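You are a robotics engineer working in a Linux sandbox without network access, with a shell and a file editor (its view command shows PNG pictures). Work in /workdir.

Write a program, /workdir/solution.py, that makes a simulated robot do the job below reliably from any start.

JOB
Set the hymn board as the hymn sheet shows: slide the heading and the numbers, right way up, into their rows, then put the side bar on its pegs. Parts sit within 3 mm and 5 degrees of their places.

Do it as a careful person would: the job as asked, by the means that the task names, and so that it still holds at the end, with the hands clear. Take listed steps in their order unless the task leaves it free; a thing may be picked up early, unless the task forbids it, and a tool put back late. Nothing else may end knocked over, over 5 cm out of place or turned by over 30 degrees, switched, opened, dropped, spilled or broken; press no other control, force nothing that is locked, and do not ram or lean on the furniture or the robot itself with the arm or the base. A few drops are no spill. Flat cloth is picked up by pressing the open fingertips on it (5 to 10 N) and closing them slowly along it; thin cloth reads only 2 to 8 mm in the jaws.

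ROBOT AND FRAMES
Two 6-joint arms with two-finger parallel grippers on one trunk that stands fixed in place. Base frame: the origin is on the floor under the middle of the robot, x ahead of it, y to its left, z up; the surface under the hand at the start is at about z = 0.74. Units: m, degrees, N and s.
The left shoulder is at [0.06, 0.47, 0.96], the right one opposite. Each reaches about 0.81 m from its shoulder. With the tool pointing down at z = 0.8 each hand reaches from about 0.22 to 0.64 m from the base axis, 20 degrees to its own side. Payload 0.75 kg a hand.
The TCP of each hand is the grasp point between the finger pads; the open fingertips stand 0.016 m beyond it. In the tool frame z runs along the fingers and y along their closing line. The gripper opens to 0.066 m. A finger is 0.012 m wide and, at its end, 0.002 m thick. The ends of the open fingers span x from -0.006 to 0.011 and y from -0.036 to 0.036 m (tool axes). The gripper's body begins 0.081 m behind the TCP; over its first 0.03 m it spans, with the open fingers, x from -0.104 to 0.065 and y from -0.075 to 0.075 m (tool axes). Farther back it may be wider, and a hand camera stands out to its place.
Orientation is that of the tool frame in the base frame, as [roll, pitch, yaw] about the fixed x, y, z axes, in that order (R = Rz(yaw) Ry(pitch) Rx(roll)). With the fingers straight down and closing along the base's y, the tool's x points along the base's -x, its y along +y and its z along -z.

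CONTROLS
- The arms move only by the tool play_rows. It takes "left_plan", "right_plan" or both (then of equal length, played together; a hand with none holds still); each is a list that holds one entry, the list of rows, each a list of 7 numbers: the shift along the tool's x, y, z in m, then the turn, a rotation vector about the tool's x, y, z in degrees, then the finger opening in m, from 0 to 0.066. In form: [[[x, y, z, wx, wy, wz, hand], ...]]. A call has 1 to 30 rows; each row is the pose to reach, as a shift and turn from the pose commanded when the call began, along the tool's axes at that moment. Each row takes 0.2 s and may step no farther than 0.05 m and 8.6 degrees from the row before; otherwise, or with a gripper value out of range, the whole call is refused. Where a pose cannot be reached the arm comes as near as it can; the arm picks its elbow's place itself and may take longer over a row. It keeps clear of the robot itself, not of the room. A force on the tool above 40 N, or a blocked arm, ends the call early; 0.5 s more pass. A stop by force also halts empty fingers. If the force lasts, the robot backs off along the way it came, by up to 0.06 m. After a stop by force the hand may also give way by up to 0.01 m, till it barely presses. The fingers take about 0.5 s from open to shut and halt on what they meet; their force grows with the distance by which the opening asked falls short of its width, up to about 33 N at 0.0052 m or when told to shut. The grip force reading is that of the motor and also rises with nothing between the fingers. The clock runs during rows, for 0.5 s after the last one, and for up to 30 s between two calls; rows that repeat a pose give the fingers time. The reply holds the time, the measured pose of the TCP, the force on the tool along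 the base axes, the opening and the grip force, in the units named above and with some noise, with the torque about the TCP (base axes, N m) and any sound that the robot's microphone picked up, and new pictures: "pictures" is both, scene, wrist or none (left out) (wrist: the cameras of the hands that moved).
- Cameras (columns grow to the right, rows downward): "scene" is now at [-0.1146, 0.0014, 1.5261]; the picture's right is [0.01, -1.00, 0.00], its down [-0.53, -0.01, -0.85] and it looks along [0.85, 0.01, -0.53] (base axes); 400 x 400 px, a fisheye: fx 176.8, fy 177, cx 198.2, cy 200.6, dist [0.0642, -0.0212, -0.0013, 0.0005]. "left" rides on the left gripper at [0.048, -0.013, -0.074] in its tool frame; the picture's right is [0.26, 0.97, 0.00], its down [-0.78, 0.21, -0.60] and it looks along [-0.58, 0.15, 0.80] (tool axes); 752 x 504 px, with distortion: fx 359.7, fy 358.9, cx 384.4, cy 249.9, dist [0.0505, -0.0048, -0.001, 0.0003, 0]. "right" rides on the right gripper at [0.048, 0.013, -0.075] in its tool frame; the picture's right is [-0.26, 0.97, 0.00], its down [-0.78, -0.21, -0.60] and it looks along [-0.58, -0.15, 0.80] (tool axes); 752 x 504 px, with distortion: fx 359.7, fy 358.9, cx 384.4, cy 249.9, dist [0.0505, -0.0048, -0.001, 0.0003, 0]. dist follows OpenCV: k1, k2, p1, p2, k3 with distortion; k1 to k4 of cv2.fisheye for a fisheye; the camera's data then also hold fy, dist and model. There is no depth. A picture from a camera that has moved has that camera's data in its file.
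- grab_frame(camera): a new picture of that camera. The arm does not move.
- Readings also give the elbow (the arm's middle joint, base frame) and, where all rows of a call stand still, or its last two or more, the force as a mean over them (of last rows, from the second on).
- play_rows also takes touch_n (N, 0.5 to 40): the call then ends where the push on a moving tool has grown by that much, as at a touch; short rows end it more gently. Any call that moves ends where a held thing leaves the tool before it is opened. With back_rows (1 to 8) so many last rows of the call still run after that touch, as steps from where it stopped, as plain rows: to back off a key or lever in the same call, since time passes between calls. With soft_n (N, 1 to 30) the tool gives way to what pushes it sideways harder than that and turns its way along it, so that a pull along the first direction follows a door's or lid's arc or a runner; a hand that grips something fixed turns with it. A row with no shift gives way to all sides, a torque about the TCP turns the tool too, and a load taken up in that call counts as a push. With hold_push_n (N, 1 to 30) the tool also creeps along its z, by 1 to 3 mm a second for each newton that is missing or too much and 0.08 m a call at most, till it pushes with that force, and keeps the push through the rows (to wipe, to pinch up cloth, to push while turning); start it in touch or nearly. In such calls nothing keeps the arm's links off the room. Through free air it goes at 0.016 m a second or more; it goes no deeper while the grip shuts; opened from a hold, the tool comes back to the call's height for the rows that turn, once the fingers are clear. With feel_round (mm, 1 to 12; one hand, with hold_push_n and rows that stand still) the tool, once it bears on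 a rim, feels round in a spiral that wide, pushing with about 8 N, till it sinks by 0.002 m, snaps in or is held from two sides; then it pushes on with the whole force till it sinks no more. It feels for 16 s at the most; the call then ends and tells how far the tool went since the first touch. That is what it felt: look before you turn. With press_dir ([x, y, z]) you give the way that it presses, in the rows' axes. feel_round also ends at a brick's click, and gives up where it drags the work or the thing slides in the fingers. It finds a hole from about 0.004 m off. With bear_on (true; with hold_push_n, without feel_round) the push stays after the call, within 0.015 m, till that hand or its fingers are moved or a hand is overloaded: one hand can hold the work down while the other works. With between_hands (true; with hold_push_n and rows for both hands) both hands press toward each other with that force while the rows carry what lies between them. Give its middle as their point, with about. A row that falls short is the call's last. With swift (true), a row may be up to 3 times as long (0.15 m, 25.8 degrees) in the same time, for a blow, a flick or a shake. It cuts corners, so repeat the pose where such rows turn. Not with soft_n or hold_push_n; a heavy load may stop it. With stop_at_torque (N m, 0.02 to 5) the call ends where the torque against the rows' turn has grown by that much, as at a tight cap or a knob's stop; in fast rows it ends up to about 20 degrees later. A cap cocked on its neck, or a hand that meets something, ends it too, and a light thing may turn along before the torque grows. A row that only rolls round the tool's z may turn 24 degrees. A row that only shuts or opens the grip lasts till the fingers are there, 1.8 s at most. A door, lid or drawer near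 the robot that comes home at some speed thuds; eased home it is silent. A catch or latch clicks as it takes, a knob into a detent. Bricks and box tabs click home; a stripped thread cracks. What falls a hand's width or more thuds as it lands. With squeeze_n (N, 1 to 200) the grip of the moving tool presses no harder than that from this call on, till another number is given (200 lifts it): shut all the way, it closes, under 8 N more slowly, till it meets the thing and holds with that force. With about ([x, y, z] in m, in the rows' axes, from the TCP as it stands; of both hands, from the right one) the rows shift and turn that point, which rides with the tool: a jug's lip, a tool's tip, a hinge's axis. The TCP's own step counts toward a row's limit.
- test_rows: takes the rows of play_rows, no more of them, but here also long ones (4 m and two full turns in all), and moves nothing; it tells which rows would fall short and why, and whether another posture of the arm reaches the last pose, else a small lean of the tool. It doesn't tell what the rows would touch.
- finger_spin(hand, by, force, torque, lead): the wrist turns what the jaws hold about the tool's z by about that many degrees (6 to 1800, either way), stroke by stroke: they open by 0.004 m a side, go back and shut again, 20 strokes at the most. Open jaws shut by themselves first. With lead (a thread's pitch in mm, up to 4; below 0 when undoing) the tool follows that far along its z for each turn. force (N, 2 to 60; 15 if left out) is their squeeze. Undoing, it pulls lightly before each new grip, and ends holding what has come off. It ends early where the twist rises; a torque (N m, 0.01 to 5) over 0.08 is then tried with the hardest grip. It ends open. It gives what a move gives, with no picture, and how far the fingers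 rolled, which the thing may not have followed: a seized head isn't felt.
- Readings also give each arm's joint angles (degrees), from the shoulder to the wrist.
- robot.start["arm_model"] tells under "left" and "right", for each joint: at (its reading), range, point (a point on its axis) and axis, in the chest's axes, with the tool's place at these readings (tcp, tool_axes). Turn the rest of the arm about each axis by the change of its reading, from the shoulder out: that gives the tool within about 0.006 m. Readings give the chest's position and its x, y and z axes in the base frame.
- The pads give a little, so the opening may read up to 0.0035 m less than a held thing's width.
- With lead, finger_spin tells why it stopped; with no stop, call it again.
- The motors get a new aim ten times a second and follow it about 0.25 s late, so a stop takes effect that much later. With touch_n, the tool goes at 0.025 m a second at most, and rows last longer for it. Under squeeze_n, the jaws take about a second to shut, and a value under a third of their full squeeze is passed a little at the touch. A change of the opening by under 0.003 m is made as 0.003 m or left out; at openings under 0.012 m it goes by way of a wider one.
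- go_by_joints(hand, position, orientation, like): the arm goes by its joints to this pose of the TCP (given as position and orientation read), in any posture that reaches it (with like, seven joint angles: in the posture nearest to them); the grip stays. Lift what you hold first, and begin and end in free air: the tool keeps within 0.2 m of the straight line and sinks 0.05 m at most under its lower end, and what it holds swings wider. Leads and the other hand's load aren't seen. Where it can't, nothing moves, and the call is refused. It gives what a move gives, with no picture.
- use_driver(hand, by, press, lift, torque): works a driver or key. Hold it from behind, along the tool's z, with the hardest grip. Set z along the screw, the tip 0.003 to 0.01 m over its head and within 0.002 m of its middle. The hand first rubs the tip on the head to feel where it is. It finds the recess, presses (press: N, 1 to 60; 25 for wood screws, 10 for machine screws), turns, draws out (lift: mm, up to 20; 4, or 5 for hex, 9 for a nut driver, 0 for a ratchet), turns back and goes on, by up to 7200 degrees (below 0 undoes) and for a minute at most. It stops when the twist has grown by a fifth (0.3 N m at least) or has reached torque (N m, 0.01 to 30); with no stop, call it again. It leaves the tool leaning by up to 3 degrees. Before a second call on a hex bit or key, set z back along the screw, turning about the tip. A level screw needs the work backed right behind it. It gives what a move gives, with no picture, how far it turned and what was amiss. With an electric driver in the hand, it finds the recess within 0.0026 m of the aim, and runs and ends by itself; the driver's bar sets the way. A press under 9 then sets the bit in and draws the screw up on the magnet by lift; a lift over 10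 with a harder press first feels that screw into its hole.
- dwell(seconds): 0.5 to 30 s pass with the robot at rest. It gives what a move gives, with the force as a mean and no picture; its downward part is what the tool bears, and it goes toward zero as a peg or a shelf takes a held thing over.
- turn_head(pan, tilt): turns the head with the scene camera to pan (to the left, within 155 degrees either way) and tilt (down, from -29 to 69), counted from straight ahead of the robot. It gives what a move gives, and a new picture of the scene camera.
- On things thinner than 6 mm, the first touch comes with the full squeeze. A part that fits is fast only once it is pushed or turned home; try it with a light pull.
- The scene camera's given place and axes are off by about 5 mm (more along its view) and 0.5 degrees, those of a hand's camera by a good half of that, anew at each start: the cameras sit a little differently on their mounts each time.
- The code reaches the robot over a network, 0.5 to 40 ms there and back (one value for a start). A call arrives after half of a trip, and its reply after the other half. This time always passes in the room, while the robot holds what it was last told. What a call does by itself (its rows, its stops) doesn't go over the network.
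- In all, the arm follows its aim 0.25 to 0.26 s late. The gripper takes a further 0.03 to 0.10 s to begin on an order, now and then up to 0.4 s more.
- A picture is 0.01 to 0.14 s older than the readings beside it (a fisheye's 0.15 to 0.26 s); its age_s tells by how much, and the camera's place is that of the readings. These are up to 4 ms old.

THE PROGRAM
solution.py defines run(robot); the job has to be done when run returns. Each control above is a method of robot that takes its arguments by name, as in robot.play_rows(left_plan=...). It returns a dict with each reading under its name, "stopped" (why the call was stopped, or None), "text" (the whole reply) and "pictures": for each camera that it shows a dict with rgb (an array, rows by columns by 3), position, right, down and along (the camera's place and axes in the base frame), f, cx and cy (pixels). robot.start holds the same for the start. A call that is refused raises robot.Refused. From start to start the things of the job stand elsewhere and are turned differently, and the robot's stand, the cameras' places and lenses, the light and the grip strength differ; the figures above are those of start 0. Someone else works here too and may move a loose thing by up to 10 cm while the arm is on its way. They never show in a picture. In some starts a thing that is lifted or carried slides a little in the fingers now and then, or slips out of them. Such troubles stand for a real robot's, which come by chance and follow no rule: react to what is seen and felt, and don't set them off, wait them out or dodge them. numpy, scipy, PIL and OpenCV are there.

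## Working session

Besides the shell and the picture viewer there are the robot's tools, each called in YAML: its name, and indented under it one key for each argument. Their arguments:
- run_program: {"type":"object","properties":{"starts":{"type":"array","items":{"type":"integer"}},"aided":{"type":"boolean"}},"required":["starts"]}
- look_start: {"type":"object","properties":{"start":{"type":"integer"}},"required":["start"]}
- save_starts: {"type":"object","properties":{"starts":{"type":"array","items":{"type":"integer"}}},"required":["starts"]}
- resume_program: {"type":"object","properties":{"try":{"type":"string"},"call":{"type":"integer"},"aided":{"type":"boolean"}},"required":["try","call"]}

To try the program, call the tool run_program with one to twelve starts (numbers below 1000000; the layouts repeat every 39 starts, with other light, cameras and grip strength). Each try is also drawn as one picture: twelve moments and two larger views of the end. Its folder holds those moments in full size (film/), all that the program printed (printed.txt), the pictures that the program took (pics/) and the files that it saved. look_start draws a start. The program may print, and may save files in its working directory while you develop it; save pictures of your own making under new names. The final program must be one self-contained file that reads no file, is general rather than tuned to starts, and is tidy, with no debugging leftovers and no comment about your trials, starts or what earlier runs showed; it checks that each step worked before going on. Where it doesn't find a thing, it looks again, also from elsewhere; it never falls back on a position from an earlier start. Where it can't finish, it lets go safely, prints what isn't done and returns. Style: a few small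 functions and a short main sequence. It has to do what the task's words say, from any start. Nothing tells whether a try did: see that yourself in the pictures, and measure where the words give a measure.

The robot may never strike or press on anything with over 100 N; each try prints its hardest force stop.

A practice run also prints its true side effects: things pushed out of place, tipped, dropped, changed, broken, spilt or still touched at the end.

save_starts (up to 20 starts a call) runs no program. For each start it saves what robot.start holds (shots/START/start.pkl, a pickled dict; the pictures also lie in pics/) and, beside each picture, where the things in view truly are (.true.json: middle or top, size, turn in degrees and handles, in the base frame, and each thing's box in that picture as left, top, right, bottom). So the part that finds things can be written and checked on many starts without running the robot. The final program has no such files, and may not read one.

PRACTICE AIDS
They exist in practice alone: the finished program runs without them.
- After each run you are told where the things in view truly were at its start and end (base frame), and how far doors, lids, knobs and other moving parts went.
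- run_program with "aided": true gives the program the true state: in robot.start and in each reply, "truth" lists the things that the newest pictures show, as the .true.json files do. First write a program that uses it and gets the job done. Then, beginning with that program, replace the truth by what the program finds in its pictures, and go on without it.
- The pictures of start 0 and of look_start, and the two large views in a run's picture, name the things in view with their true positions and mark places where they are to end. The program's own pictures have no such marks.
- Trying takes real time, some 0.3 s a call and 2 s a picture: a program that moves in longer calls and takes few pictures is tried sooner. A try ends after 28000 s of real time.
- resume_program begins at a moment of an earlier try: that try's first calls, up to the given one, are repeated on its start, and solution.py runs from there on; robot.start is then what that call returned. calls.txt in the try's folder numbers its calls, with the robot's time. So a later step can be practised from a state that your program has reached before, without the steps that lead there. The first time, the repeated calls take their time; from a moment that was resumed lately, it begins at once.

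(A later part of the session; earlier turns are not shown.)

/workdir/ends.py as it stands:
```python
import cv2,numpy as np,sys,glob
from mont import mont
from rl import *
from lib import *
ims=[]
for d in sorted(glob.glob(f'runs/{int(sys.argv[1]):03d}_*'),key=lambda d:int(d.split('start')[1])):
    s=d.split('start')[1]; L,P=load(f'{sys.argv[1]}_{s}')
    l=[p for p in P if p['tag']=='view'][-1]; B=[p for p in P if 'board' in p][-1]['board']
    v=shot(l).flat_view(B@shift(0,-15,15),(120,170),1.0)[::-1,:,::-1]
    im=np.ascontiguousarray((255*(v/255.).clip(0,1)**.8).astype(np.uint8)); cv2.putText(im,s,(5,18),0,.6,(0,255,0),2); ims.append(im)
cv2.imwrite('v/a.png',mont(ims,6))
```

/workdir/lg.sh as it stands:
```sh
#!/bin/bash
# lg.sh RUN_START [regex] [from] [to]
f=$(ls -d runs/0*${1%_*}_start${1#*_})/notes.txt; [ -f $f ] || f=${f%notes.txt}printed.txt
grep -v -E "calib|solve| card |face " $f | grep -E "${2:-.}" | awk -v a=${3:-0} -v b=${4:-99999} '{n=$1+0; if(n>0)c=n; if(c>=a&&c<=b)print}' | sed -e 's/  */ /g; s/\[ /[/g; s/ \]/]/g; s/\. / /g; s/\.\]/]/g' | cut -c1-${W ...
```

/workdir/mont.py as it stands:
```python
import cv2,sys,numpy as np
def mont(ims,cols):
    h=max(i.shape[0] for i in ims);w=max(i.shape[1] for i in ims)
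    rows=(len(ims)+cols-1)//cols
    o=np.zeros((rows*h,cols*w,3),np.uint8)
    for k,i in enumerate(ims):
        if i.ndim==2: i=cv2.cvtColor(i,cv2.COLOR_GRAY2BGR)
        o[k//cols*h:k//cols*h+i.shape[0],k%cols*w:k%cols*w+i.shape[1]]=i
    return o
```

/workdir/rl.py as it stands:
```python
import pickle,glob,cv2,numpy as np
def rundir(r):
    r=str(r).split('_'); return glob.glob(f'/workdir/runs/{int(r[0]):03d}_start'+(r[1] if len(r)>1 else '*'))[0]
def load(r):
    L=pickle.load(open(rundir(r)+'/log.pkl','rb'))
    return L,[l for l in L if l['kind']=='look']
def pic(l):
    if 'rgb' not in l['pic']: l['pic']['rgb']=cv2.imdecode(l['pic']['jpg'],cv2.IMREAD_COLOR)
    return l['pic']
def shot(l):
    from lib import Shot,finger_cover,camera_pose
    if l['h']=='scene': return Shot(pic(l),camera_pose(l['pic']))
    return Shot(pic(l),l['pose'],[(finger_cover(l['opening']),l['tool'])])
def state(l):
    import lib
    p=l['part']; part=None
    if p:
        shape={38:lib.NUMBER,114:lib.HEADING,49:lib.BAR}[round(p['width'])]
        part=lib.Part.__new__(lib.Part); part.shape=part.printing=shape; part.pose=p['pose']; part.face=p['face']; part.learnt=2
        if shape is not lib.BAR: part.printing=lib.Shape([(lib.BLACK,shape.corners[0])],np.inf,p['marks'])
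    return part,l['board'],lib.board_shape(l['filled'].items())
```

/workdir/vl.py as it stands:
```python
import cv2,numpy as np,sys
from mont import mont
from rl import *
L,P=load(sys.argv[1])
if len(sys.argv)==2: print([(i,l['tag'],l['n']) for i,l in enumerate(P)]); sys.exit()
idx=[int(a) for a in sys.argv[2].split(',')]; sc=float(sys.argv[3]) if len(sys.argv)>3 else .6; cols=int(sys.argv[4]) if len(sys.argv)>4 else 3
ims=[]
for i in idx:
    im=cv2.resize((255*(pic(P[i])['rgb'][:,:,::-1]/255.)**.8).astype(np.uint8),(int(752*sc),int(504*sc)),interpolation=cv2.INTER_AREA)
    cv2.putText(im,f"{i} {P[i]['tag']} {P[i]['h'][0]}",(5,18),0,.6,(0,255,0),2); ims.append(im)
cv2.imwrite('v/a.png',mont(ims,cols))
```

run_program:
  starts: [97,98,99,100,101,102,103,104,105,106,107,80]

```text
start 97: the program ran to its end; ended at 1179 s after 590 calls; force stops 0; side effects: none; picture: runs/036_start97/film.png
truly, at the start (base frame, m): hymn board middle [0.438, 0.112, 0.754], turned -95.0 degrees; side bar middle [0.427, 0.512, 0.747], turned 91.0 degrees; number card middle [0.377, 0.296, 0.754], turned -84.0 degrees; number card middle [0.455, 0.368, 0.754], turned -87.0 degrees; number card middle [0.459, 0.3, 0.754], turned -88.0 degrees; number card middle [0.291, 0.359, 0.754], turned -89.0 degrees; number card middle [0.537, 0.373, 0.754], turned -86.0 degrees; number card middle [0.384, -0.137, 0.754], turned -92.0 degrees; number card middle [0.295, 0.291, 0.754], turned -86.0 degrees; number card middle [0.466, -0.137, 0.754], turned -90.0 degrees; number card middle [0.373, 0.363, 0.754], turned -87.0 degrees; number card middle [0.541, 0.305, 0.754], turned -88.0 degrees; number card middle [0.385, -0.069, 0.754], turned -90.0 degrees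; number card middle [0.467, -0.069, 0.754], turned -89.0 degrees; heading card middle [0.573, -0.103, 0.754], turned -89.0 degrees; card rest middle [0.507, -0.103, 0.746], turned -90.0 degrees
truly, at the end (base frame, m): hymn board middle [0.44, 0.109, 0.754], turned -96.0 degrees; side bar middle [0.411, 0.028, 0.759], turned 84.0 degrees; number card middle [0.298, 0.125, 0.754], turned -96.0 degrees; number card middle [0.48, 0.105, 0.754], turned -96.0 degrees; number card middle [0.476, 0.067, 0.754], turned -96.0 degrees; number card middle [0.355, 0.08, 0.754], turned -96.0 degrees; number card middle [0.42, 0.111, 0.754], turned -96.0 degrees; number card middle [0.303, 0.163, 0.754], turned -96.0 degrees; number card middle [0.363, 0.156, 0.754], turned -96.0 degrees; number card middle [0.359, 0.118, 0.754], turned -96.0 degrees; number card middle [0.424, 0.149, 0.754], turned -96.0 degrees; number card middle [0.416, 0.073, 0.754], turned -96.0 degrees; number card middle [0.485, 0.143, 0.754], turned -96.0 degrees; number card middle [0.294, 0.087, 0.754], turned -96.0 degrees; heading card middle [0.54, 0.098, 0.754], turned -96.0 degrees; brass keeper middle [0.297, -0.415, 0.748], turned -98.0 degrees
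436 trying again: the right arm was stopped: stopped in row 5 (right hand): the held thing left the tool; the commanded pose is now the measured one

start 98: the program ran to its end; ended at 1320 s after 697 calls; force stops 0; side effects: none; picture: runs/036_start98/film.png
truly, at the start (base frame, m): hymn board middle [0.535, 0.046, 0.754], turned -85.0 degrees; side bar middle [0.569, 0.434, 0.747], turned -77.0 degrees; number card middle [0.491, 0.246, 0.754], turned -89.0 degrees; number card middle [0.575, 0.311, 0.754], turned -92.0 degrees; number card middle [0.573, 0.243, 0.754], turned -93.0 degrees; number card middle [0.411, 0.316, 0.754], turned -94.0 degrees; number card middle [0.657, 0.309, 0.754], turned -90.0 degrees; number card middle [0.426, -0.229, 0.754], turned -97.0 degrees; number card middle [0.409, 0.248, 0.754], turned -91.0 degrees; number card middle [0.508, -0.235, 0.754], turned -94.0 degrees; number card middle [0.493, 0.313, 0.754], turned -92.0 degrees; number card middle [0.655, 0.241, 0.754], turned -93.0 degrees; number card middle [0.431, -0.161, 0.754], turned -94.0 degrees; number card middle [0.513, -0.167, 0.754], turned -93.0 degrees; heading card middle [0.617, -0.209, 0.754], turned -93.0 degrees; card rest middle [0.533, 0.278, 0.746], turned -91.0 degrees
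truly, at the end (base frame, m): hymn board middle [0.531, 0.06, 0.754], turned -88.0 degrees; side bar middle [0.514, -0.024, 0.759], turned -88.0 degrees; number card middle [0.388, 0.055, 0.754], turned -88.0 degrees; number card middle [0.39, 0.017, 0.754], turned -88.0 degrees; number card middle [0.573, 0.024, 0.754], turned -88.0 degrees; number card middle [0.451, 0.019, 0.754], turned -88.0 degrees; number card middle [0.51, 0.06, 0.754], turned -88.0 degrees; number card middle [0.512, 0.022, 0.754], turned -88.0 degrees; number card middle [0.447, 0.095, 0.754], turned -88.0 degrees; number card middle [0.449, 0.057, 0.754], turned -88.0 degrees; number card middle [0.508, 0.098, 0.754], turned -88.0 degrees; number card middle [0.386, 0.093, 0.754], turned -88.0 degrees; number card middle [0.569, 0.1, 0.754], turned -88.0 degrees; number card middle [0.57, 0.062, 0.754], turned -88.0 degrees; heading card middle [0.632, 0.065, 0.754], turned -88.0 degrees; brass keeper middle [0.397, -0.465, 0.748], turned -98.0 degrees

start 99: the program ran to its end; ended at 1343 s after 653 calls; force stops 0; side effects: none; picture: runs/036_start99/film.png
truly, at the start (base frame, m): hymn board middle [0.479, 0.058, 0.754], turned -85.0 degrees; side bar middle [0.482, 0.459, 0.747], turned 86.0 degrees; number card middle [0.446, 0.256, 0.754], turned -96.0 degrees; number card middle [0.536, 0.312, 0.754], turned -99.0 degrees; number card middle [0.527, 0.245, 0.754], turned -99.0 degrees; number card middle [0.374, 0.335, 0.754], turned -100.0 degrees; number card middle [0.617, 0.301, 0.754], turned -97.0 degrees; number card middle [0.344, -0.249, 0.754], turned -91.0 degrees; number card middle [0.364, 0.268, 0.754], turned -98.0 degrees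; number card middle [0.426, -0.248, 0.754], turned -89.0 degrees; number card middle [0.455, 0.323, 0.754], turned -98.0 degrees; number card middle [0.608, 0.233, 0.754], turned -99.0 degrees; number card middle [0.343, -0.181, 0.754], turned -89.0 degrees; number card middle [0.425, -0.18, 0.754], turned -88.0 degrees; heading card middle [0.532, -0.213, 0.754], turned -88.0 degrees; card rest middle [0.491, 0.284, 0.746], turned -98.0 degrees
truly, at the end (base frame, m): hymn board middle [0.491, 0.065, 0.754], turned -85.0 degrees; side bar middle [0.477, -0.02, 0.759], turned 95.0 degrees; number card middle [0.348, 0.053, 0.754], turned -85.0 degrees; number card middle [0.352, 0.015, 0.754], turned -85.0 degrees; number card middle [0.534, 0.031, 0.754], turned -85.0 degrees; number card middle [0.413, 0.02, 0.754], turned -85.0 degrees; number card middle [0.469, 0.064, 0.754], turned -85.0 degrees; number card middle [0.345, 0.091, 0.754], turned -85.0 degrees; number card middle [0.405, 0.096, 0.754], turned -85.0 degrees; number card middle [0.409, 0.058, 0.754], turned -85.0 degrees; number card middle [0.467, 0.102, 0.754], turned -85.0 degrees; number card middle [0.474, 0.026, 0.754], turned -85.0 degrees; number card middle [0.527, 0.107, 0.754], turned -85.0 degrees; number card middle [0.531, 0.069, 0.754], turned -85.0 degrees; heading card middle [0.592, 0.075, 0.754], turned -85.0 degrees; brass keeper middle [0.347, -0.465, 0.748], turned -98.0 degrees
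203 trying again: the left arm was stopped: stopped in row 12 (left hand): the held thing left the tool; the commanded pose is now the measured one
389 trying again: the right arm was stopped: stopped in row 6 (right hand): the held thing left the tool; the commanded pose is now the measured one
566 trying again: a part is not where it was

start 100: the program ran to its end; ended at 1563 s after 785 calls; force stops 0; side effects: none; picture: runs/036_start100/film.png
truly, at the start (base frame, m): hymn board middle [0.453, -0.024, 0.754], turned -89.0 degrees; side bar middle [0.427, 0.39, 0.747], turned -111.0 degrees; number card middle [0.359, 0.166, 0.754], turned -88.0 degrees; number card middle [0.442, 0.233, 0.754], turned -91.0 degrees; number card middle [0.441, 0.165, 0.754], turned -92.0 degrees; number card middle [0.278, 0.235, 0.754], turned -93.0 degrees; number card middle [0.524, 0.232, 0.754], turned -90.0 degrees; number card middle [0.303, -0.265, 0.754], turned -98.0 degrees; number card middle [0.277, 0.168, 0.754], turned -91.0 degrees; number card middle [0.384, -0.274, 0.754], turned -95.0 degrees; number card middle [0.36, 0.234, 0.754], turned -91.0 degrees; number card middle [0.523, 0.164, 0.754], turned -92.0 degrees; number card middle [0.31, -0.198, 0.754], turned -96.0 degrees; number card middle [0.392, -0.206, 0.754], turned -95.0 degrees; heading card middle [0.494, -0.251, 0.754], turned -95.0 degrees; card rest middle [0.401, 0.2, 0.746], turned -91.0 degrees
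truly, at the end (base frame, m): hymn board middle [0.458, -0.015, 0.754], turned -90.0 degrees; side bar middle [0.437, -0.098, 0.759], turned -90.0 degrees; number card middle [0.314, -0.015, 0.754], turned -90.0 degrees; number card middle [0.315, -0.053, 0.754], turned -90.0 degrees; number card middle [0.498, -0.052, 0.754], turned -90.0 degrees; number card middle [0.376, -0.053, 0.754], turned -90.0 degrees; number card middle [0.437, -0.014, 0.754], turned -90.0 degrees; number card middle [0.437, -0.052, 0.754], turned -90.0 degrees; number card middle [0.375, 0.023, 0.754], turned -90.0 degrees; number card middle [0.375, -0.015, 0.754], turned -90.0 degrees; number card middle [0.436, 0.024, 0.754], turned -90.0 degrees; number card middle [0.314, 0.023, 0.754], turned -90.0 degrees; number card middle [0.497, 0.024, 0.754], turned -90.0 degrees; number card middle [0.497, -0.014, 0.754], turned -90.0 degrees; heading card middle [0.559, -0.014, 0.754], turned -90.0 degrees; folded teal t-shirt middle [0.408, 0.593, 0.791], turned -90.0 degrees

start 101: the program ran to its end; ended at 1615 s after 790 calls; force stops 0; side effects: none; picture: runs/036_start101/film.png
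truly, at the start (base frame, m): hymn board middle [0.5, 0.007, 0.754], turned -89.0 degrees; side bar middle [0.504, 0.39, 0.747], turned -94.0 degrees; number card middle [0.433, 0.186, 0.754], turned -81.0 degrees; number card middle [0.508, 0.262, 0.754], turned -85.0 degrees; number card middle [0.515, 0.195, 0.754], turned -85.0 degrees; number card middle [0.345, 0.245, 0.754], turned -86.0 degrees; number card middle [0.589, 0.271, 0.754], turned -83.0 degrees; number card middle [0.395, -0.314, 0.754], turned -84.0 degrees; number card middle [0.352, 0.177, 0.754], turned -84.0 degrees; number card middle [0.476, -0.301, 0.754], turned -81.0 degrees; number card middle [0.426, 0.254, 0.754], turned -84.0 degrees; number card middle [0.596, 0.203, 0.754], turned -85.0 degrees; number card middle [0.385, -0.247, 0.754], turned -81.0 degrees; number card middle [0.466, -0.234, 0.754], turned -80.0 degrees; heading card middle [0.576, -0.252, 0.754], turned -80.0 degrees; card rest middle [0.471, 0.224, 0.746], turned -84.0 degrees
truly, at the end (base frame, m): hymn board middle [0.508, 0.014, 0.754], turned -90.0 degrees; side bar middle [0.488, -0.068, 0.759], turned -90.0 degrees; number card middle [0.365, 0.014, 0.754], turned -90.0 degrees; number card middle [0.365, -0.024, 0.754], turned -90.0 degrees; number card middle [0.548, -0.023, 0.754], turned -90.0 degrees; number card middle [0.427, -0.023, 0.754], turned -90.0 degrees; number card middle [0.425, 0.053, 0.754], turned -90.0 degrees; number card middle [0.364, 0.052, 0.754], turned -90.0 degrees; number card middle [0.487, 0.014, 0.754], turned -90.0 degrees; number card middle [0.426, 0.015, 0.754], turned -90.0 degrees; number card middle [0.487, 0.052, 0.754], turned -90.0 degrees; number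 card middle [0.487, -0.024, 0.754], turned -90.0 degrees; number card middle [0.548, 0.053, 0.754], turned -90.0 degrees; number card middle [0.548, 0.015, 0.754], turned -90.0 degrees; heading card middle [0.609, 0.015, 0.754], turned -90.0 degrees; brass keeper middle [0.347, -0.44, 0.748], turned -82.0 degrees

start 102: the program ran to its end; ended at 1107 s after 516 calls; force stops 0; side effects: none; picture: runs/036_start102/film.png
truly, at the start (base frame, m): hymn board middle [0.372, 0.06, 0.754], turned -87.0 degrees; side bar middle [0.378, 0.421, 0.747], turned 90.0 degrees; number card middle [0.362, 0.227, 0.754], turned -86.0 degrees; number card middle [0.443, 0.296, 0.754], turned -90.0 degrees; number card middle [0.444, 0.228, 0.754], turned -90.0 degrees; number card middle [0.279, 0.293, 0.754], turned -91.0 degrees; number card middle [0.525, 0.298, 0.754], turned -88.0 degrees; number card middle [0.255, -0.2, 0.754], turned -107.0 degrees; number card middle [0.28, 0.225, 0.754], turned -89.0 degrees; number card middle [0.335, -0.221, 0.754], turned -104.0 degrees; number card middle [0.361, 0.295, 0.754], turned -89.0 degrees; number card middle [0.526, 0.23, 0.754], turned -90.0 degrees; number card middle [0.273, -0.134, 0.754], turned -105.0 degrees; number card middle [0.352, -0.156, 0.754], turned -103.0 degrees; heading card middle [0.446, -0.216, 0.754], turned -104.0 degrees; card rest middle [0.383, -0.199, 0.746], turned -105.0 degrees
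truly, at the end (base frame, m): hymn board middle [0.376, 0.064, 0.754], turned -86.0 degrees; side bar middle [0.362, -0.021, 0.759], turned 94.0 degrees; number card middle [0.233, 0.054, 0.754], turned -86.0 degrees; number card middle [0.237, 0.016, 0.754], turned -86.0 degrees; number card middle [0.419, 0.03, 0.754], turned -86.0 degrees; number card middle [0.298, 0.02, 0.754], turned -86.0 degrees; number card middle [0.356, 0.063, 0.754], turned -86.0 degrees; number card middle [0.231, 0.092, 0.754], turned -86.0 degrees; number card middle [0.291, 0.096, 0.754], turned -86.0 degrees; number card middle [0.294, 0.058, 0.754], turned -86.0 degrees; number card middle [0.352, 0.101, 0.754], turned -86.0 degrees; number card middle [0.358, 0.025, 0.754], turned -86.0 degrees; number card middle [0.413, 0.105, 0.754], turned -86.0 degrees; number card middle [0.416, 0.068, 0.754], turned -86.0 degrees; heading card middle [0.477, 0.072, 0.754], turned -86.0 degrees; ticket drum middle [0.42, -0.425, 0.795], turned 180.0 degrees
470 trying again: a part is not where it was

start 103: the program ran to its end; ended at 1497 s after 727 calls; force stops 0; side effects: none; picture: runs/036_start103/film.png
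truly, at the start (base frame, m): hymn board middle [0.434, 0.007, 0.754], turned -84.0 degrees; side bar middle [0.472, 0.402, 0.747], turned 105.0 degrees; number card middle [0.379, 0.204, 0.754], turned -88.0 degrees; number card middle [0.462, 0.27, 0.754], turned -91.0 degrees; number card middle [0.461, 0.202, 0.754], turned -92.0 degrees; number card middle [0.298, 0.273, 0.754], turned -93.0 degrees; number card middle [0.544, 0.269, 0.754], turned -90.0 degrees; number card middle [0.311, -0.291, 0.754], turned -90.0 degrees; number card middle [0.297, 0.205, 0.754], turned -91.0 degrees; number card middle [0.393, -0.288, 0.754], turned -87.0 degrees; number card middle [0.38, 0.272, 0.754], turned -91.0 degrees; number card middle [0.543, 0.201, 0.754], turned -92.0 degrees; number card middle [0.309, -0.223, 0.754], turned -88.0 degrees; number card middle [0.391, -0.22, 0.754], turned -86.0 degrees; heading card middle [0.498, -0.249, 0.754], turned -87.0 degrees; card rest middle [0.42, 0.237, 0.746], turned -91.0 degrees
truly, at the end (base frame, m): hymn board middle [0.441, 0.02, 0.754], turned -85.0 degrees; side bar middle [0.427, -0.064, 0.759], turned 95.0 degrees; number card middle [0.298, 0.008, 0.754], turned -85.0 degrees; number card middle [0.302, -0.03, 0.754], turned -85.0 degrees; number card middle [0.484, -0.013, 0.754], turned -85.0 degrees; number card middle [0.362, -0.026, 0.754], turned -85.0 degrees; number card middle [0.419, 0.019, 0.754], turned -85.0 degrees; number card middle [0.423, -0.019, 0.754], turned -85.0 degrees; number card middle [0.356, 0.051, 0.754], turned -85.0 degrees; number card middle [0.359, 0.013, 0.754], turned -85.0 degrees; number card middle [0.416, 0.057, 0.754], turned -85.0 degrees; number card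 middle [0.294, 0.045, 0.754], turned -85.0 degrees; number card middle [0.476, 0.063, 0.754], turned -85.0 degrees; number card middle [0.48, 0.025, 0.754], turned -85.0 degrees; heading card middle [0.541, 0.031, 0.754], turned -85.0 degrees; ticket drum middle [0.471, -0.475, 0.795], turned 180.0 degrees
114 trying again: the right arm was stopped: stopped in row 8 (right hand): the held thing left the tool; the commanded pose is now the measured one
172 trying again: the right arm was stopped: stopped in row 10 (right hand): the held thing left the tool; the commanded pose is now the measured one

start 104: the program ran to its end; ended at 1816 s after 861 calls; force stops 2, the hardest at 40 N; side effects: none; picture: runs/036_start104/film.png
truly, at the start (base frame, m): hymn board middle [0.527, 0.018, 0.754], turned -90.0 degrees; side bar middle [0.548, 0.391, 0.747], turned -104.0 degrees; number card middle [0.521, 0.189, 0.754], turned -85.0 degrees; number card middle [0.6, 0.26, 0.754], turned -88.0 degrees; number card middle [0.603, 0.193, 0.754], turned -89.0 degrees; number card middle [0.437, 0.254, 0.754], turned -90.0 degrees; number card middle [0.682, 0.264, 0.754], turned -87.0 degrees; number card middle [0.411, -0.256, 0.754], turned -104.0 degrees; number card middle [0.439, 0.186, 0.754], turned -87.0 degrees; number card middle [0.492, -0.272, 0.754], turned -101.0 degrees; number card middle [0.519, 0.257, 0.754], turned -88.0 degrees; number card middle [0.685, 0.196, 0.754], turned -89.0 degrees; number card middle [0.425, -0.189, 0.754], turned -102.0 degrees; number card middle [0.505, -0.206, 0.754], turned -100.0 degrees; heading card middle [0.603, -0.261, 0.754], turned -101.0 degrees; card rest middle [0.561, 0.225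, 0.746], turned -88.0 degrees
truly, at the end (base frame, m): hymn board middle [0.524, 0.014, 0.754], turned -93.0 degrees; side bar middle [0.499, -0.068, 0.759], turned -93.0 degrees; number card middle [0.381, 0.022, 0.754], turned -93.0 degrees; number card middle [0.379, -0.016, 0.754], turned -93.0 degrees; number card middle [0.562, -0.026, 0.754], turned -93.0 degrees; number card middle [0.44, -0.02, 0.754], turned -93.0 degrees; number card middle [0.503, 0.015, 0.754], turned -93.0 degrees; number card middle [0.501, -0.023, 0.754], turned -93.0 degrees; number card middle [0.444, 0.056, 0.754], turned -93.0 degrees; number card middle [0.442, 0.018, 0.754], turned -93.0 degrees; number card middle [0.505, 0.053, 0.754], turned -93.0 degrees; number card middle [0.383, 0.06, 0.754], turned -93.0 degrees; number card middle [0.566, 0.05, 0.754], turned -93.0 degrees; number card middle [0.564, 0.012, 0.754], turned -93.0 degrees; heading card middle [0.624, 0.009, 0.754], turned -93.0 degrees; brass keeper middle [0.397, -0.44, 0.748], turned -82.0 degrees
342 trying again: the left arm was stopped: stopped in row 11 (left hand): the force on the tool passed its limit at 40 N (the readings are from after the stop); the commanded pose is now the measured one
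387 trying again: the left arm was stopped: stopped in row 10 (left hand): the force on the tool passed its limit at 40 N (the readings are from after the stop); the commanded pose is now the measured one
742 trying again: the board is not where it was
815 trying again: the board is not where it was

start 105: the program ran to its end; ended at 1267 s after 635 calls; force stops 0; side effects: none; picture: runs/036_start105/film.png
truly, at the start (base frame, m): hymn board middle [0.529, 0.108, 0.754], turned -84.0 degrees; side bar middle [0.534, 0.457, 0.747], turned -84.0 degrees; number card middle [0.471, 0.299, 0.754], turned -88.0 degrees; number card middle [0.553, 0.367, 0.754], turned -91.0 degrees; number card middle [0.553, 0.299, 0.754], turned -91.0 degrees; number card middle [0.389, 0.368, 0.754], turned -92.0 degrees; number card middle [0.635, 0.366, 0.754], turned -89.0 degrees; number card middle [0.429, -0.141, 0.754], turned -111.0 degrees; number card middle [0.389, 0.3, 0.754], turned -90.0 degrees; number card middle [0.506, -0.167, 0.754], turned -108.0 degrees; number card middle [0.471, 0.367, 0.754], turned -91.0 degrees; number card middle [0.635, 0.298, 0.754], turned -92.0 degrees; number card middle [0.45, -0.076, 0.754], turned -109.0 degrees; number card middle [0.528, -0.103, 0.754], turned -107.0 degrees; heading card middle [0.618, -0.169, 0.754], turned -108.0 degrees; card rest middle [0.512, 0.333, 0.746], turned -90.0 degrees
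truly, at the end (base frame, m): hymn board middle [0.533, 0.095, 0.754], turned -86.0 degrees; side bar middle [0.518, 0.01, 0.759], turned -86.0 degrees; number card middle [0.39, 0.086, 0.754], turned -86.0 degrees; number card middle [0.393, 0.048, 0.754], turned -86.0 degrees; number card middle [0.575, 0.059, 0.754], turned -87.0 degrees; number card middle [0.454, 0.052, 0.754], turned -86.0 degrees; number card middle [0.449, 0.128, 0.754], turned -86.0 degrees; number card middle [0.388, 0.124, 0.754], turned -86.0 degrees; number card middle [0.512, 0.094, 0.754], turned -86.0 degrees; number card middle [0.451, 0.09, 0.754], turned -86.0 degrees; number card middle [0.509, 0.132, 0.754], turned -86.0 degrees; number card middle [0.514, 0.056, 0.754], turned -86.0 degrees; number card middle [0.57, 0.135, 0.754], turned -86.0 degrees; number card middle [0.573, 0.097, 0.754], turned -86.0 degrees; heading card middle [0.634, 0.102, 0.754], turned -86.0 degrees; brass keeper middle [0.397, -0.415, 0.748], turned -98.0 degrees

start 106: the program ran to its end; ended at 2214 s after 1087 calls; force stops 0; side effects: none; picture: runs/036_start106/film.png
truly, at the start (base frame, m): hymn board middle [0.526, 0.043, 0.754], turned -90.0 degrees; side bar middle [0.537, 0.393, 0.747], turned -102.0 degrees; number card middle [0.499, 0.205, 0.754], turned -84.0 degrees; number card middle [0.578, 0.278, 0.754], turned -88.0 degrees; number card middle [0.581, 0.21, 0.754], turned -88.0 degrees; number card middle [0.414, 0.269, 0.754], turned -89.0 degrees; number card middle [0.659, 0.282, 0.754], turned -86.0 degrees; number card middle [0.387, -0.215, 0.754], turned -103.0 degrees; number card middle [0.417, 0.201, 0.754], turned -87.0 degrees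; number card middle [0.468, -0.231, 0.754], turned -101.0 degrees; number card middle [0.496, 0.273, 0.754], turned -87.0 degrees; number card middle [0.663, 0.214, 0.754], turned -88.0 degrees; number card middle [0.401, -0.148, 0.754], turned -101.0 degrees; number card middle [0.481, -0.164, 0.754], turned -100.0 degrees; heading card middle [0.579, -0.218, 0.754], turned -100.0 degrees; card rest middle [0.538, 0.242, 0.746], turned -87.0 degrees
truly, at the end (base frame, m): hymn board middle [0.516, 0.057, 0.754], turned -88.0 degrees; side bar middle [0.497, -0.027, 0.759], turned -88.0 degrees; number card middle [0.372, 0.053, 0.754], turned -88.0 degrees; number card middle [0.374, 0.015, 0.754], turned -88.0 degrees; number card middle [0.557, 0.021, 0.754], turned -88.0 degrees; number card middle [0.435, 0.017, 0.754], turned -88.0 degrees; number card middle [0.432, 0.093, 0.754], turned -88.0 degrees; number card middle [0.495, 0.019, 0.754], turned -88.0 degrees; number card middle [0.494, 0.057, 0.754], turned -88.0 degrees; number card middle [0.433, 0.055, 0.754], turned -88.0 degrees; number card middle [0.493, 0.095, 0.754], turned -88.0 degrees; number card middle [0.371, 0.091, 0.754], turned -88.0 degrees; number card middle [0.554, 0.097, 0.754], turned -88.0 degrees; number card middle [0.555, 0.059, 0.754], turned -88.0 degrees; heading card middle [0.616, 0.06, 0.754], turned -88.0 degrees; brass keeper middle [0.397, -0.465, 0.748], turned -98.0 degrees
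153 trying again: the right arm was stopped: stopped in row 12 (right hand): the held thing left the tool; the commanded pose is now the measured one
488 trying again: the left arm was stopped: stopped in row 7 (left hand): the held thing left the tool; the commanded pose is now the measured one
584 trying again: the board is not where it was
608 trying again: the board is not where it was
731 trying again: the part does not go in
754 trying again: the board is not where it was
776 trying again: the right arm was stopped: stopped in row 4 (right hand): the held thing left the tool; the commanded pose is now the measured one
917 trying again: the part does not go in
941 trying again: the board is not where it was
998 trying again: the right arm was stopped: stopped in row 4 (right hand): the held thing left the tool; the commanded pose is now the measured one
1028 trying again: the right arm was stopped: stopped in row 4 (right hand): the held thing left the tool; the commanded pose is now the measured one

start 107: the program ran to its end; ended at 1384 s after 675 calls; force stops 0; side effects: none; picture: runs/036_start107/film.png
truly, at the start (base frame, m): hymn board middle [0.454, 0.12, 0.754], turned -87.0 degrees; side bar middle [0.404, 0.509, 0.747], turned -73.0 degrees; number card middle [0.369, 0.3, 0.754], turned -85.0 degrees; number card middle [0.448, 0.371, 0.754], turned -88.0 degrees; number card middle [0.451, 0.303, 0.754], turned -89.0 degrees; number card middle [0.285, 0.364, 0.754], turned -90.0 degrees; number card middle [0.53, 0.375, 0.754], turned -87.0 degrees; number card middle [0.314, -0.155, 0.754], turned -100.0 degrees; number card middle [0.287, 0.296, 0.754], turned -87.0 degrees; number card middle [0.395, -0.167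, 0.754], turned -98.0 degrees; number card middle [0.367, 0.368, 0.754], turned -88.0 degrees; number card middle [0.533, 0.307, 0.754], turned -89.0 degrees; number card middle [0.324, -0.088, 0.754], turned -98.0 degrees; number card middle [0.405, -0.1, 0.754], turned -97.0 degrees; heading card middle [0.506, -0.149, 0.754], turned -97.0 degrees; card rest middle [0.409, 0.336, 0.746], turned -88.0 degrees
truly, at the end (base frame, m): hymn board middle [0.451, 0.119, 0.754], turned -88.0 degrees; side bar middle [0.432, 0.035, 0.759], turned -88.0 degrees; number card middle [0.49, 0.159, 0.754], turned -88.0 degrees; number card middle [0.49, 0.121, 0.754], turned -88.0 degrees; number card middle [0.492, 0.083, 0.754], turned -88.0 degrees; number card middle [0.369, 0.079, 0.754], turned -88.0 degrees; number card middle [0.429, 0.118, 0.754], turned -88.0 degrees; number card middle [0.306, 0.154, 0.754], turned -88.0 degrees; number card middle [0.367, 0.155, 0.754], turned -88.0 degrees; number card middle [0.368, 0.117, 0.754], turned -88.0 degrees; number card middle [0.429, 0.156, 0.754], turned -88.0 degrees; number card middle [0.43, 0.08, 0.754], turned -88.0 degrees; number card middle [0.307, 0.116, 0.754], turned -88.0 degrees; number card middle [0.309, 0.078, 0.754], turned -88.0 degrees; heading card middle [0.551, 0.122, 0.754], turned -88.0 degrees; ticket drum middle [0.47, -0.375, 0.795], turned 180.0 degrees
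99 trying again: the left arm was stopped: stopped in row 12 (left hand): the held thing left the tool; the commanded pose is now the measured one
287 trying again: the left arm was stopped: stopped in row 15 (left hand): the held thing left the tool; the commanded pose is now the measured one
573 trying again: the left arm was stopped: stopped in row 3 (left hand): the held thing left the tool; the commanded pose is now the measured one

start 80: the program ran to its end; ended at 1075 s after 522 calls; force stops 0; side effects: none; picture: runs/036_start80/film.png
truly, at the start (base frame, m): hymn board middle [0.524, -0.062, 0.754], turned -86.0 degrees; side bar middle [0.564, 0.336, 0.747], turned -105.0 degrees; number card middle [0.478, 0.132, 0.754], turned -92.0 degrees; number card middle [0.565, 0.193, 0.754], turned -95.0 degrees; number card middle [0.559, 0.125, 0.754], turned -96.0 degrees; number card middle [0.401, 0.206, 0.754], turned -97.0 degrees; number card middle [0.646, 0.187, 0.754], turned -93.0 degrees; number card middle [0.392, -0.343, 0.754], turned -90.0 degrees; number card middle [0.396, 0.138, 0.754], turned -94.0 degrees; number card middle [0.474, -0.339, 0.754], turned -87.0 degrees; number card middle [0.483, 0.2, 0.754], turned -95.0 degrees; number card middle [0.641, 0.119, 0.754], turned -96.0 degrees; number card middle [0.389, -0.275, 0.754], turned -87.0 degrees; number card middle [0.471, -0.271, 0.754], turned -86.0 degrees; heading card middle [0.579, -0.3, 0.754], turned -86.0 degrees; card rest middle [0.521, 0.163, 0.746], turned -95.0 degrees
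truly, at the end (base frame, m): hymn board middle [0.524, -0.062, 0.754], turned -86.0 degrees; side bar middle [0.564, 0.336, 0.747], turned -105.0 degrees; number card middle [0.478, 0.132, 0.754], turned -92.0 degrees; number card middle [0.565, 0.193, 0.754], turned -95.0 degrees; number card middle [0.401, 0.206, 0.754], turned -97.0 degrees; number card middle [0.647, 0.187, 0.754], turned -93.0 degrees; number card middle [0.392, -0.343, 0.754], turned -90.0 degrees; number card middle [0.506, -0.095, 0.754], turned -86.0 degrees; number card middle [0.474, -0.339, 0.754], turned -87.0 degrees; number card middle [0.503, -0.057, 0.754], turned -86.0 degrees; number card middle [0.641, 0.119, 0.754], turned -96.0 degrees; number card middle [0.561, -0.02, 0.754], turned -86.0 degrees; heading card middle [0.579, -0.3, 0.754], turned -86.0 degrees; brass keeper middle [0.397, -0.49, 0.748], turned -82.0 degrees; folded teal t-shirt middle [0.508, 0.543, 0.791], turned -90.0 degrees; folded teal t-shirt middle [0.51, 0.55, 0.771], turned -89.0 degrees
54 trying again: a part is not where it was
62 trying again: a part is not where it was
70 trying again: a part is not where it was
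78 trying again: a part is not where it was
86 trying again: a part is not where it was
94 trying again: a part is not where it was
102 trying again: a part is not where it was
110 trying again: a part is not where it was
319 trying again: a part is not where it was
327 trying again: a part is not where it was
335 trying again: a part is not where it was
343 trying again: a part is not where it was
351 trying again: a part is not where it was
359 trying again: a part is not where it was
367 trying again: a part is not where it was
375 trying again: a part is not where it was
383 trying again: a part is not where it was
391 trying again: a part is not where it was
399 trying again: a part is not where it was
407 trying again: a part is not where it was
415 trying again: a part is not where it was
423 trying again: a part is not where it was
431 trying again: a part is not where it was
439 trying again: a part is not where it was
447 trying again: a part is not where it was
455 trying again: a part is not where it was
463 trying again: a part is not where it was
471 trying again: a part is not where it was
479 trying again: a part is not where it was
487 trying again: a part is not where it was
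495 trying again: a part is not where it was
503 trying again: a part is not where it was
511 trying again: a part is not where it was
519 trying again: a part is not where it was
519 Not done: 4 of the 5 rows, and the side bar. Reason: a card could not be set.
```

```bash
cd /workdir && cp -r src src_v5; W=200 ./lg.sh 36_80 . 40 72; echo ...; W=200 ./lg.sh 36_80 . 105 125; echo ...;  W=200 ./lg.sh 36_80 . 312 336; grep -E "face" runs/036_start80/notes.txt | awk '{printf "%s:%s ", $1,$3}'
```

```text
51/16 tiles 12
51/16 likeness [1 0.99 0.98 0.99 0.98 1 0.98 1 0.99 0.99 0.98 0.97] [8 9 0 4 11 6 2 7 5 10 1 3] [0 0 0 0 0 0 0 0 0 0.01 0.02 0.02]
51/16 carry 38.00 0.82 right [90 -12 -0] [-0 -5.32] [81 39.8 10.5 0 0 0]
54/17 part 0.93 0.51 116 [202.3 -151.5 7.6 -1.3 -1.1 -0.9] [1.4 0.32 -1.1 -1.78 -1.17 0.65] [0.61 1.1 5.03 1.28 1.11 -0.74]
trying again: a part is not where it was
54/17 trouble
58/18 find [520.1 -63.9 740 0 0 -85.5] 0.80 736 [519.8 -63.5 740 0 -0 -85.4]
60/19 twins 0.98 [386.2 -276.2 746.4 1.3 -0.6 -87.1] 0.53 [471.8 -275.4 742.5 1.7 -1.4 -85.7]
60/19 carry 38.00 0.82 right [90 -12 -0] [-0 -5.32] [81 39.8 10.5 0 0 0]
62/20 part 0.95 0.48 111 [202.4 -151.8 7.4 -1.2 -1.6 -1] [1.31 -1.36 0.95 -2.45 -0.97 0.74] [0.69 1.16 5.1 1.3 1.51 -0.83]
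trying again: a part is not where it was
62/20 trouble
66/21 find [519.8 -63.5 740 0 0 -85.4] 0.80 737 [519.7 -63.5 739.8 -0 -0 -85.3]
68/22 twins 0.94 [386.1 -276.4 746.1 1.5 -2.9 -87] 0.52 [472.1 -275.4 741.2 2.3 -1.8 -85.4]
68/22 carry 38.00 0.82 right [90 -12 -0] [-0 -5.32] [81 39.8 10.5 0 0 0]
70/23 part 0.95 0.53 121 [202.4 -151.9 6.5 -2.8 -0.9 -1.1] [1.12 -1.4 0.26 -4.22 1.96 0.62] [0.55 1.04 6.08 2.93 0.69 -0.68]
trying again: a part is not where it was
70/23 trouble
...
106/36 find [519.8 -63.5 740 0 0 -85.4] 0.79 731 [519.9 -63.4 739.9 0.1 -0 -85.4]
108/37 twins 0.91 [386.1 -276.4 744.7 1.2 -2.6 -87] 0.52 [472.8 -275.4 739 2.7 -2.8 -85.3]
108/37 carry 38.00 0.82 right [90 -12 -0] [-0 -5.32] [81 39.8 10.5 0 0 0]
110/38 part 0.93 0.52 119 [202.5 -152 6.7 -2.6 -0.7 -1.1] [1.08 -1.4 1.8 -3.78 1.82 0.54] [0.52 1.04 5.91 2.59 0.59 -0.67]
trying again: a part is not where it was
110/38 trouble
114/39 find [519.9 -63.4 740 0 0 -85.4] 0.80 729 [519.6 -63.5 739.8 0 0 -85.4]
116/40 twins 0.94 [386.3 -276.5 745.4 1.8 -2.5 -87] 0.53 [472.6 -275.4 739.9 2.9 -1.6 -85.5]
116/40 carry 38.00 0.82 right [90 -12 -0] [-0 -5.32] [81 39.8 10.5 0 0 0]
118/41 part 0.99 0.55 126 [202.4 -151.9 7.1 -2.5 -1.6 -1] [1.01 -1.65 1.45 -4.26 0.89 0.59] [0.58 1 5.59 2.61 1.37 -0.73]
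121/41 at True [-1.3 -0 -0.5 0.2 0.2 0.2]
122/41 shut 37.50 [-1.3 0.1 -0.9 0.3 0.2 0.5]
124/42 part 0.94 0.96 214 [201.5 -151.3 48.6 1.5 -0.1 -0.9] [-1.21 -0.03 0.38 1.48 0.12 0.67] [0 -0.04 -0.23 -1.04 -0.05 0.05]
...
313/89 press [0.8 0.3 -1 0.2 -0 0.1] [-6.9 -5.9 7.2] 23.80
314/89 pushed [8.1 6.8 0 0.3 -0 -0.8] [-6.7 -8.6 5.2]
317/90 board 0.65 230 [520.2 -63.2 739.9 -0 0.1 -85.3] [-0.2 -0.18 -0.6 -0.26 0.2 0.02]
317/90 part 0.86 0.89 244 [32.2 -20.6 12.8 1.7 1.3 -0.4] [0.13 0.6 0.78 1.73 1.29 -0.42] [-0.07 0.07 -0.26 -0.98 0.02 0.17]
317/90 SET -21.20 51.19
317/90 carry 38.00 1.26 right [90 -4 -0] [-0 -3.92] [81 -21.2 10.5 0 0 0]
319/91 part 0.93 0.51 146 [270.2 -154.4 8.1 -0.2 -0.4 -4.1] [0.15 -0.72 -2.18 -1.58 -0.28 -0.29] [0.94 1.51 4.6 0.7 0.21 0.07]
trying again: a part is not where it was
319/91 trouble
323/92 find [520.2 -63.2 740 0 0 -85.3] 0.74 697 [520.3 -63.4 739.9 0.1 -0 -85.3]
325/93 twins 0.93 [390.1 -343.9 746.2 1.3 -0.5 -89.1] 0.60 [475.4 -338.5 740.9 -1 4.6 -85.8] 0.67 [508.5 -82.9 741.7 1.7 2.1 -85.8]
325/93 carry 38.00 1.10 right [90 -4 -0] [-0 -3.92] [81 -21.2 10.5 0 0 0]
327/94 part 0.90 0.51 145 [269.9 -154.8 8.1 -0.2 -0.8 -4.1] [1.23 -1.75 1.85 -1.42 -0.31 -0.27] [0.84 1.55 4.42 0.51 0.78 0.03]
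trying again: a part is not where it was
327/94 trouble
331/95 find [520.3 -63.4 740 0 0 -85.3] 0.78 736 [519.8 -62.9 739.9 0 -0.1 -85.2]
333/96 twins 0.92 [390.3 -343.8 745.9 0.7 -0.6 -89] 0.55 [475.2 -338.8 743.1 -0.6 3.5 -85.8] 0.67 [508.2 -84.3 742.9 1.1 1.6 -85.7]
333/96 carry 38.00 1.07 right [90 -4 -0] [-0 -3.92] [81 -21.2 10.5 0 0 0]
335/97 part 0.88 0.51 145 [270.3 -154.9 6.7 -1 -0.4 -4.3] [1.37 -2.37 1.07 -1.75 0.18 -0.5] [0.82 1.7 5.06 1.38 0.48 0.11]
trying again: a part is not where it was
335/97 trouble
54/17:0.98615164 62/20:0.9850002 70/23:0.98267025 78/26:0.97549343 86/29:0.982171 94/32:0.98261017 102/35:0.9789849 110/38:0.98183525 118/41:0.98263234 124/42:0.98092425 126/43:0.980065 130/44:0.9821437 134/45:0.9869656 136/46:0.9868012 143/47:0.9858956 145/48:0.98927355 150/49:0.9805085 152/50:0.9807743 156/51:0.98138744 160/52:0.9865871 162/53:0.98495436 169/54:0.98494065 172/55:0.99841225 183/56:0.99552834 185/57:0.99582916 188/58:0.99547595 192/59:0.9963985 195/60:0.997671 201/61:0.9969263 203/62:0.9965137 206/63:0.9968208 210/64:0.997653 212/65:0.99695945 219/66:0.99785304 223/67:0.9992919 228/68:0.9988206 230/69:0.99869025 235/70:0.9989894 239/71:0.9989055 243/72:0.9949799 249/73:0.99027914 251/74:0.99583304 256/75:0.9967605 260/76:0.9971615 262/77:0.9947136 269/78:0.9984091 272/79:0.9979223 277/80:0.99536866 279/81:0.9967762 282/82:0.99649245 286/83:0.9973115 289/84:0.9939552 294/85:0.9945421 296/86:0.9954146 304/87:0.9958483 308/88:0.99736476 310/89:0.99749714 317/90:0.9969338 319/91:0.984954 327/94:0.98389524 335/97:0.9853145 343/100:0.9866969 351/103:0.98470736 359/106:0.98473805 367/109:0.9849537 375/112:0.9855273 383/115:0.98457235 391/118:0.9854968 399/121:0.9866762 407/124:0.9850109 415/127:0.98583996 423/130:0.9845503 431/133:0.9856124 439/136:0.98482704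 447/139:0.9850546 455/142:0.98529106 463/145:0.98441947 471/148:0.98487574 479/151:0.98510903 487/154:0.98488015 495/157:0.984971 503/160:0.9844939 511/163:0.98498946 519/166:0.98715997 
```

```bash
cd /workdir && python3 ends.py 36
```

```text
(no output)
```

View /workdir/v/a.png

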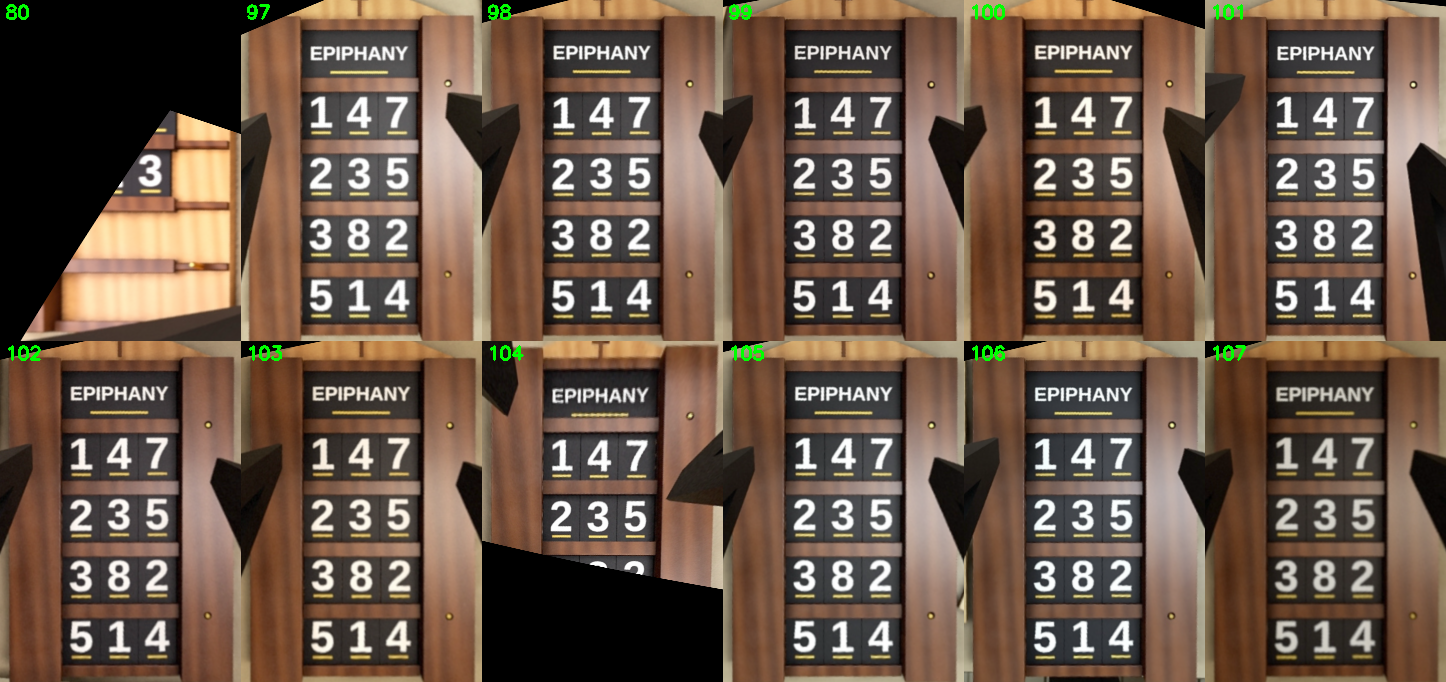

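```bash
cd /workdir && python3 vl.py 36_80 | cut -c1-500; python3 vl.py 36_80 15,91 1 2; W=200 ./lg.sh 36_104 . 322 400
```

```text
[(0, 'scene', 7), (1, 'calibrate', 9), (2, 'calibrate', 12), (3, 'calibrate', 14), (4, 'calibrate', 16), (5, 'calibrate', 20), (6, 'calibrate', 23), (7, 'calibrate', 26), (8, 'calibrate', 28), (9, 'calibrate', 30), (10, 'calibrate', 32), (11, 'calibrate', 34), (12, 'calibrate', 38), (13, 'view', 42), (14, 'view', 45), (15, 'view', 48), (16, 'view', 51), (17, 'observe', 54), (18, 'view', 58), (19, 'view', 60), (20, 'observe', 62), (21, 'view', 66), (22, 'view', 68), (23, 'observe', 70), (24, 'vie
324/81 lag [16.05 16.02 -6.11] [-12.7 11.2 6.8]
325/81 lag [5.78 11.13 -8.24] [-8.3 2.3 9.4]
326/81 lag [-12.62 -13.91 -6.69] [5.5 -10.2 -1.3]
330/82 find [525.5 25.5 740 0 0 -88.8] 0.69 562 [425.9 5.7 740.7 -0 -0.3 -88.9]
333/83 board 0.73 348 [426 5.5 740 0.1 -0.1 -88.6] [0.15 0.06 -0.71 0.16 0.19 0.29]
333/83 part 0.70 0.98 271 [37.7 -21.1 11.5 0.8 -0.4 -0.1] [0.35 0.09 -0.52 0.77 -0.36 -0.14] [-0.03 0.17 1.86 -0.23 1.16 0.1]
333/83 SET -21.20 56.74
333/83 shift [83.24 3.83 -0] 3.94 left [-8 -18.9 25.8 180 -20 90] [494.4 17.8 765.8 180 -20 -0.7]
336/84 board 0.60 281 [424.9 7 738.8 -0.1 -0.3 -88.6] [-1.46 -1.01 -1.23 -0.26 -0.18 0.03]
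trying again: the left arm was stopped: stopped in row 11 (left hand): the force on the tool passed its limit at 40 N (the readings are from after the stop); the commanded pose is now the measured one
342/84 trouble
346/85 find [424.9 7 740 0 0 -88.6] 0.74 696 [428.3 4.3 739.4 -0 -0.5 -88.9]
348/86 twins 0.52 [435.1 4.2 752.3 -1.2 -0.6 91.2] 0.70 [435.5 38.7 746.7 0.9 2.4 91.5] 0.99 [437.7 177.5 752.2 -1.3 0 -87.6] 0.70 [435.4 245.3 752.6 5.3 0.8 -90.4]
348/86 shift [80.88 5.05 0.58] 3.89 left [-8 -18.9 25.8 180 -20 90] [494.4 17.8 765.3 180 -20 -0.7]
350/87 board 0.60 286 [428.7 5.5 738.7 -0.1 -0.3 -88.7] [-1.23 0.4 -0.68 -0.07 0.23 0.19]
354/87 lag [9.05 11.39 -6.32] [-12.1 10.9 7.1]
355/87 lag [1.39 1.92 -8.57] [7.3 -12.2 -3.3]
359/88 find [510.9 9.2 740 0 0 -88.7] 0.73 618 [431.5 3.7 740.3 -0 -0.4 -89]
362/89 board 0.68 316 [431.9 3.3 739.9 0.2 -0.1 -88.8] [0.34 0.36 -0.39 0.2 0.34 0.19]
362/89 part 0.67 0.99 274 [38.1 -21.5 11.5 0.9 -0.1 -0.1] [0.36 -0.31 -0.54 0.88 -0.09 -0.1] [-0.02 0.43 1.85 -0.75 0.86 0.12]
362/89 SET -21.20 57.10
362/89 shift [77.33 6.05 0.05] 3.84 left [-8 -18.9 25.8 180 -20 90] [494.4 17.9 765.8 180 -20 -0.7]
365/90 board 0.59 278 [430.8 5 738.8 -0.1 -0.3 -88.8] [-1.7 -1.03 -1.12 -0.24 -0.2 0.06]
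369/90 lag [7.88 9.05 -5.59] [-11.5 11.5 5.7]
370/90 lag [3.07 4.77 -7.52] [5.4 -12.9 0.4]
371/90 lag [-4.9 -3 -7.64] [-7.1 5.6 9.1]
375/91 find [517.1 13.8 740 0 0 -88.8] 0.69 625 [433.2 2.9 740.6 -0.1 -0.3 -89.2]
378/92 board 0.68 332 [433.5 1.1 737.8 0.1 -0.4 -89] [1.77 0.28 -2.86 0.21 -0.13 0.2]
378/92 part 0.68 0.99 273 [38.1 -21.5 11.4 0.7 -0.2 -0.1] [0.05 -0.3 -0.6 0.7 -0.21 -0.09] [-0.01 0.18 1.85 -0.55 0.88 0.11]
378/92 SET -21.20 57.14
378/92 shift [75.67 8.27 2.24] 3.75 left [-8 -18.9 25.8 180 -20 90] [494.4 18 763.6 180 -20 -0.7]
381/93 board 0.59 267 [432.6 4.1 739 -0.1 -0.3 -88.8] [-3.05 -0.86 1.26 -0.22 0.08 0.17]
trying again: the left arm was stopped: stopped in row 10 (left hand): the force on the tool passed its limit at 40 N (the readings are from after the stop); the commanded pose is now the measured one
387/93 trouble
391/94 find [432.6 4.1 740 0 0 -88.8] 0.73 714 [434.4 1.7 739.3 -0 -0.6 -89.1]
393/95 twins 0.99 [437.7 177.1 752.1 -0.5 0 -87.6] 0.70 [435.4 244.8 753.1 6 0.8 -90.2]
393/95 shift [74.78 7.65 0.69] 3.77 left [-8 -18.9 25.8 180 -20 90] [494.4 18 765.1 180 -20 -0.7]
395/96 board 0.62 289 [434.9 3.3 738.7 -0.2 -0.4 -88.9] [-1.63 0.53 -0.64 -0.16 0.21 0.28]
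399/96 lag [5.95 9.06 -4.98] [-9.8 9.9 4.6]
400/96 lag [2.36 1.15 -6.17] [-4 2.6 -0.5]
```

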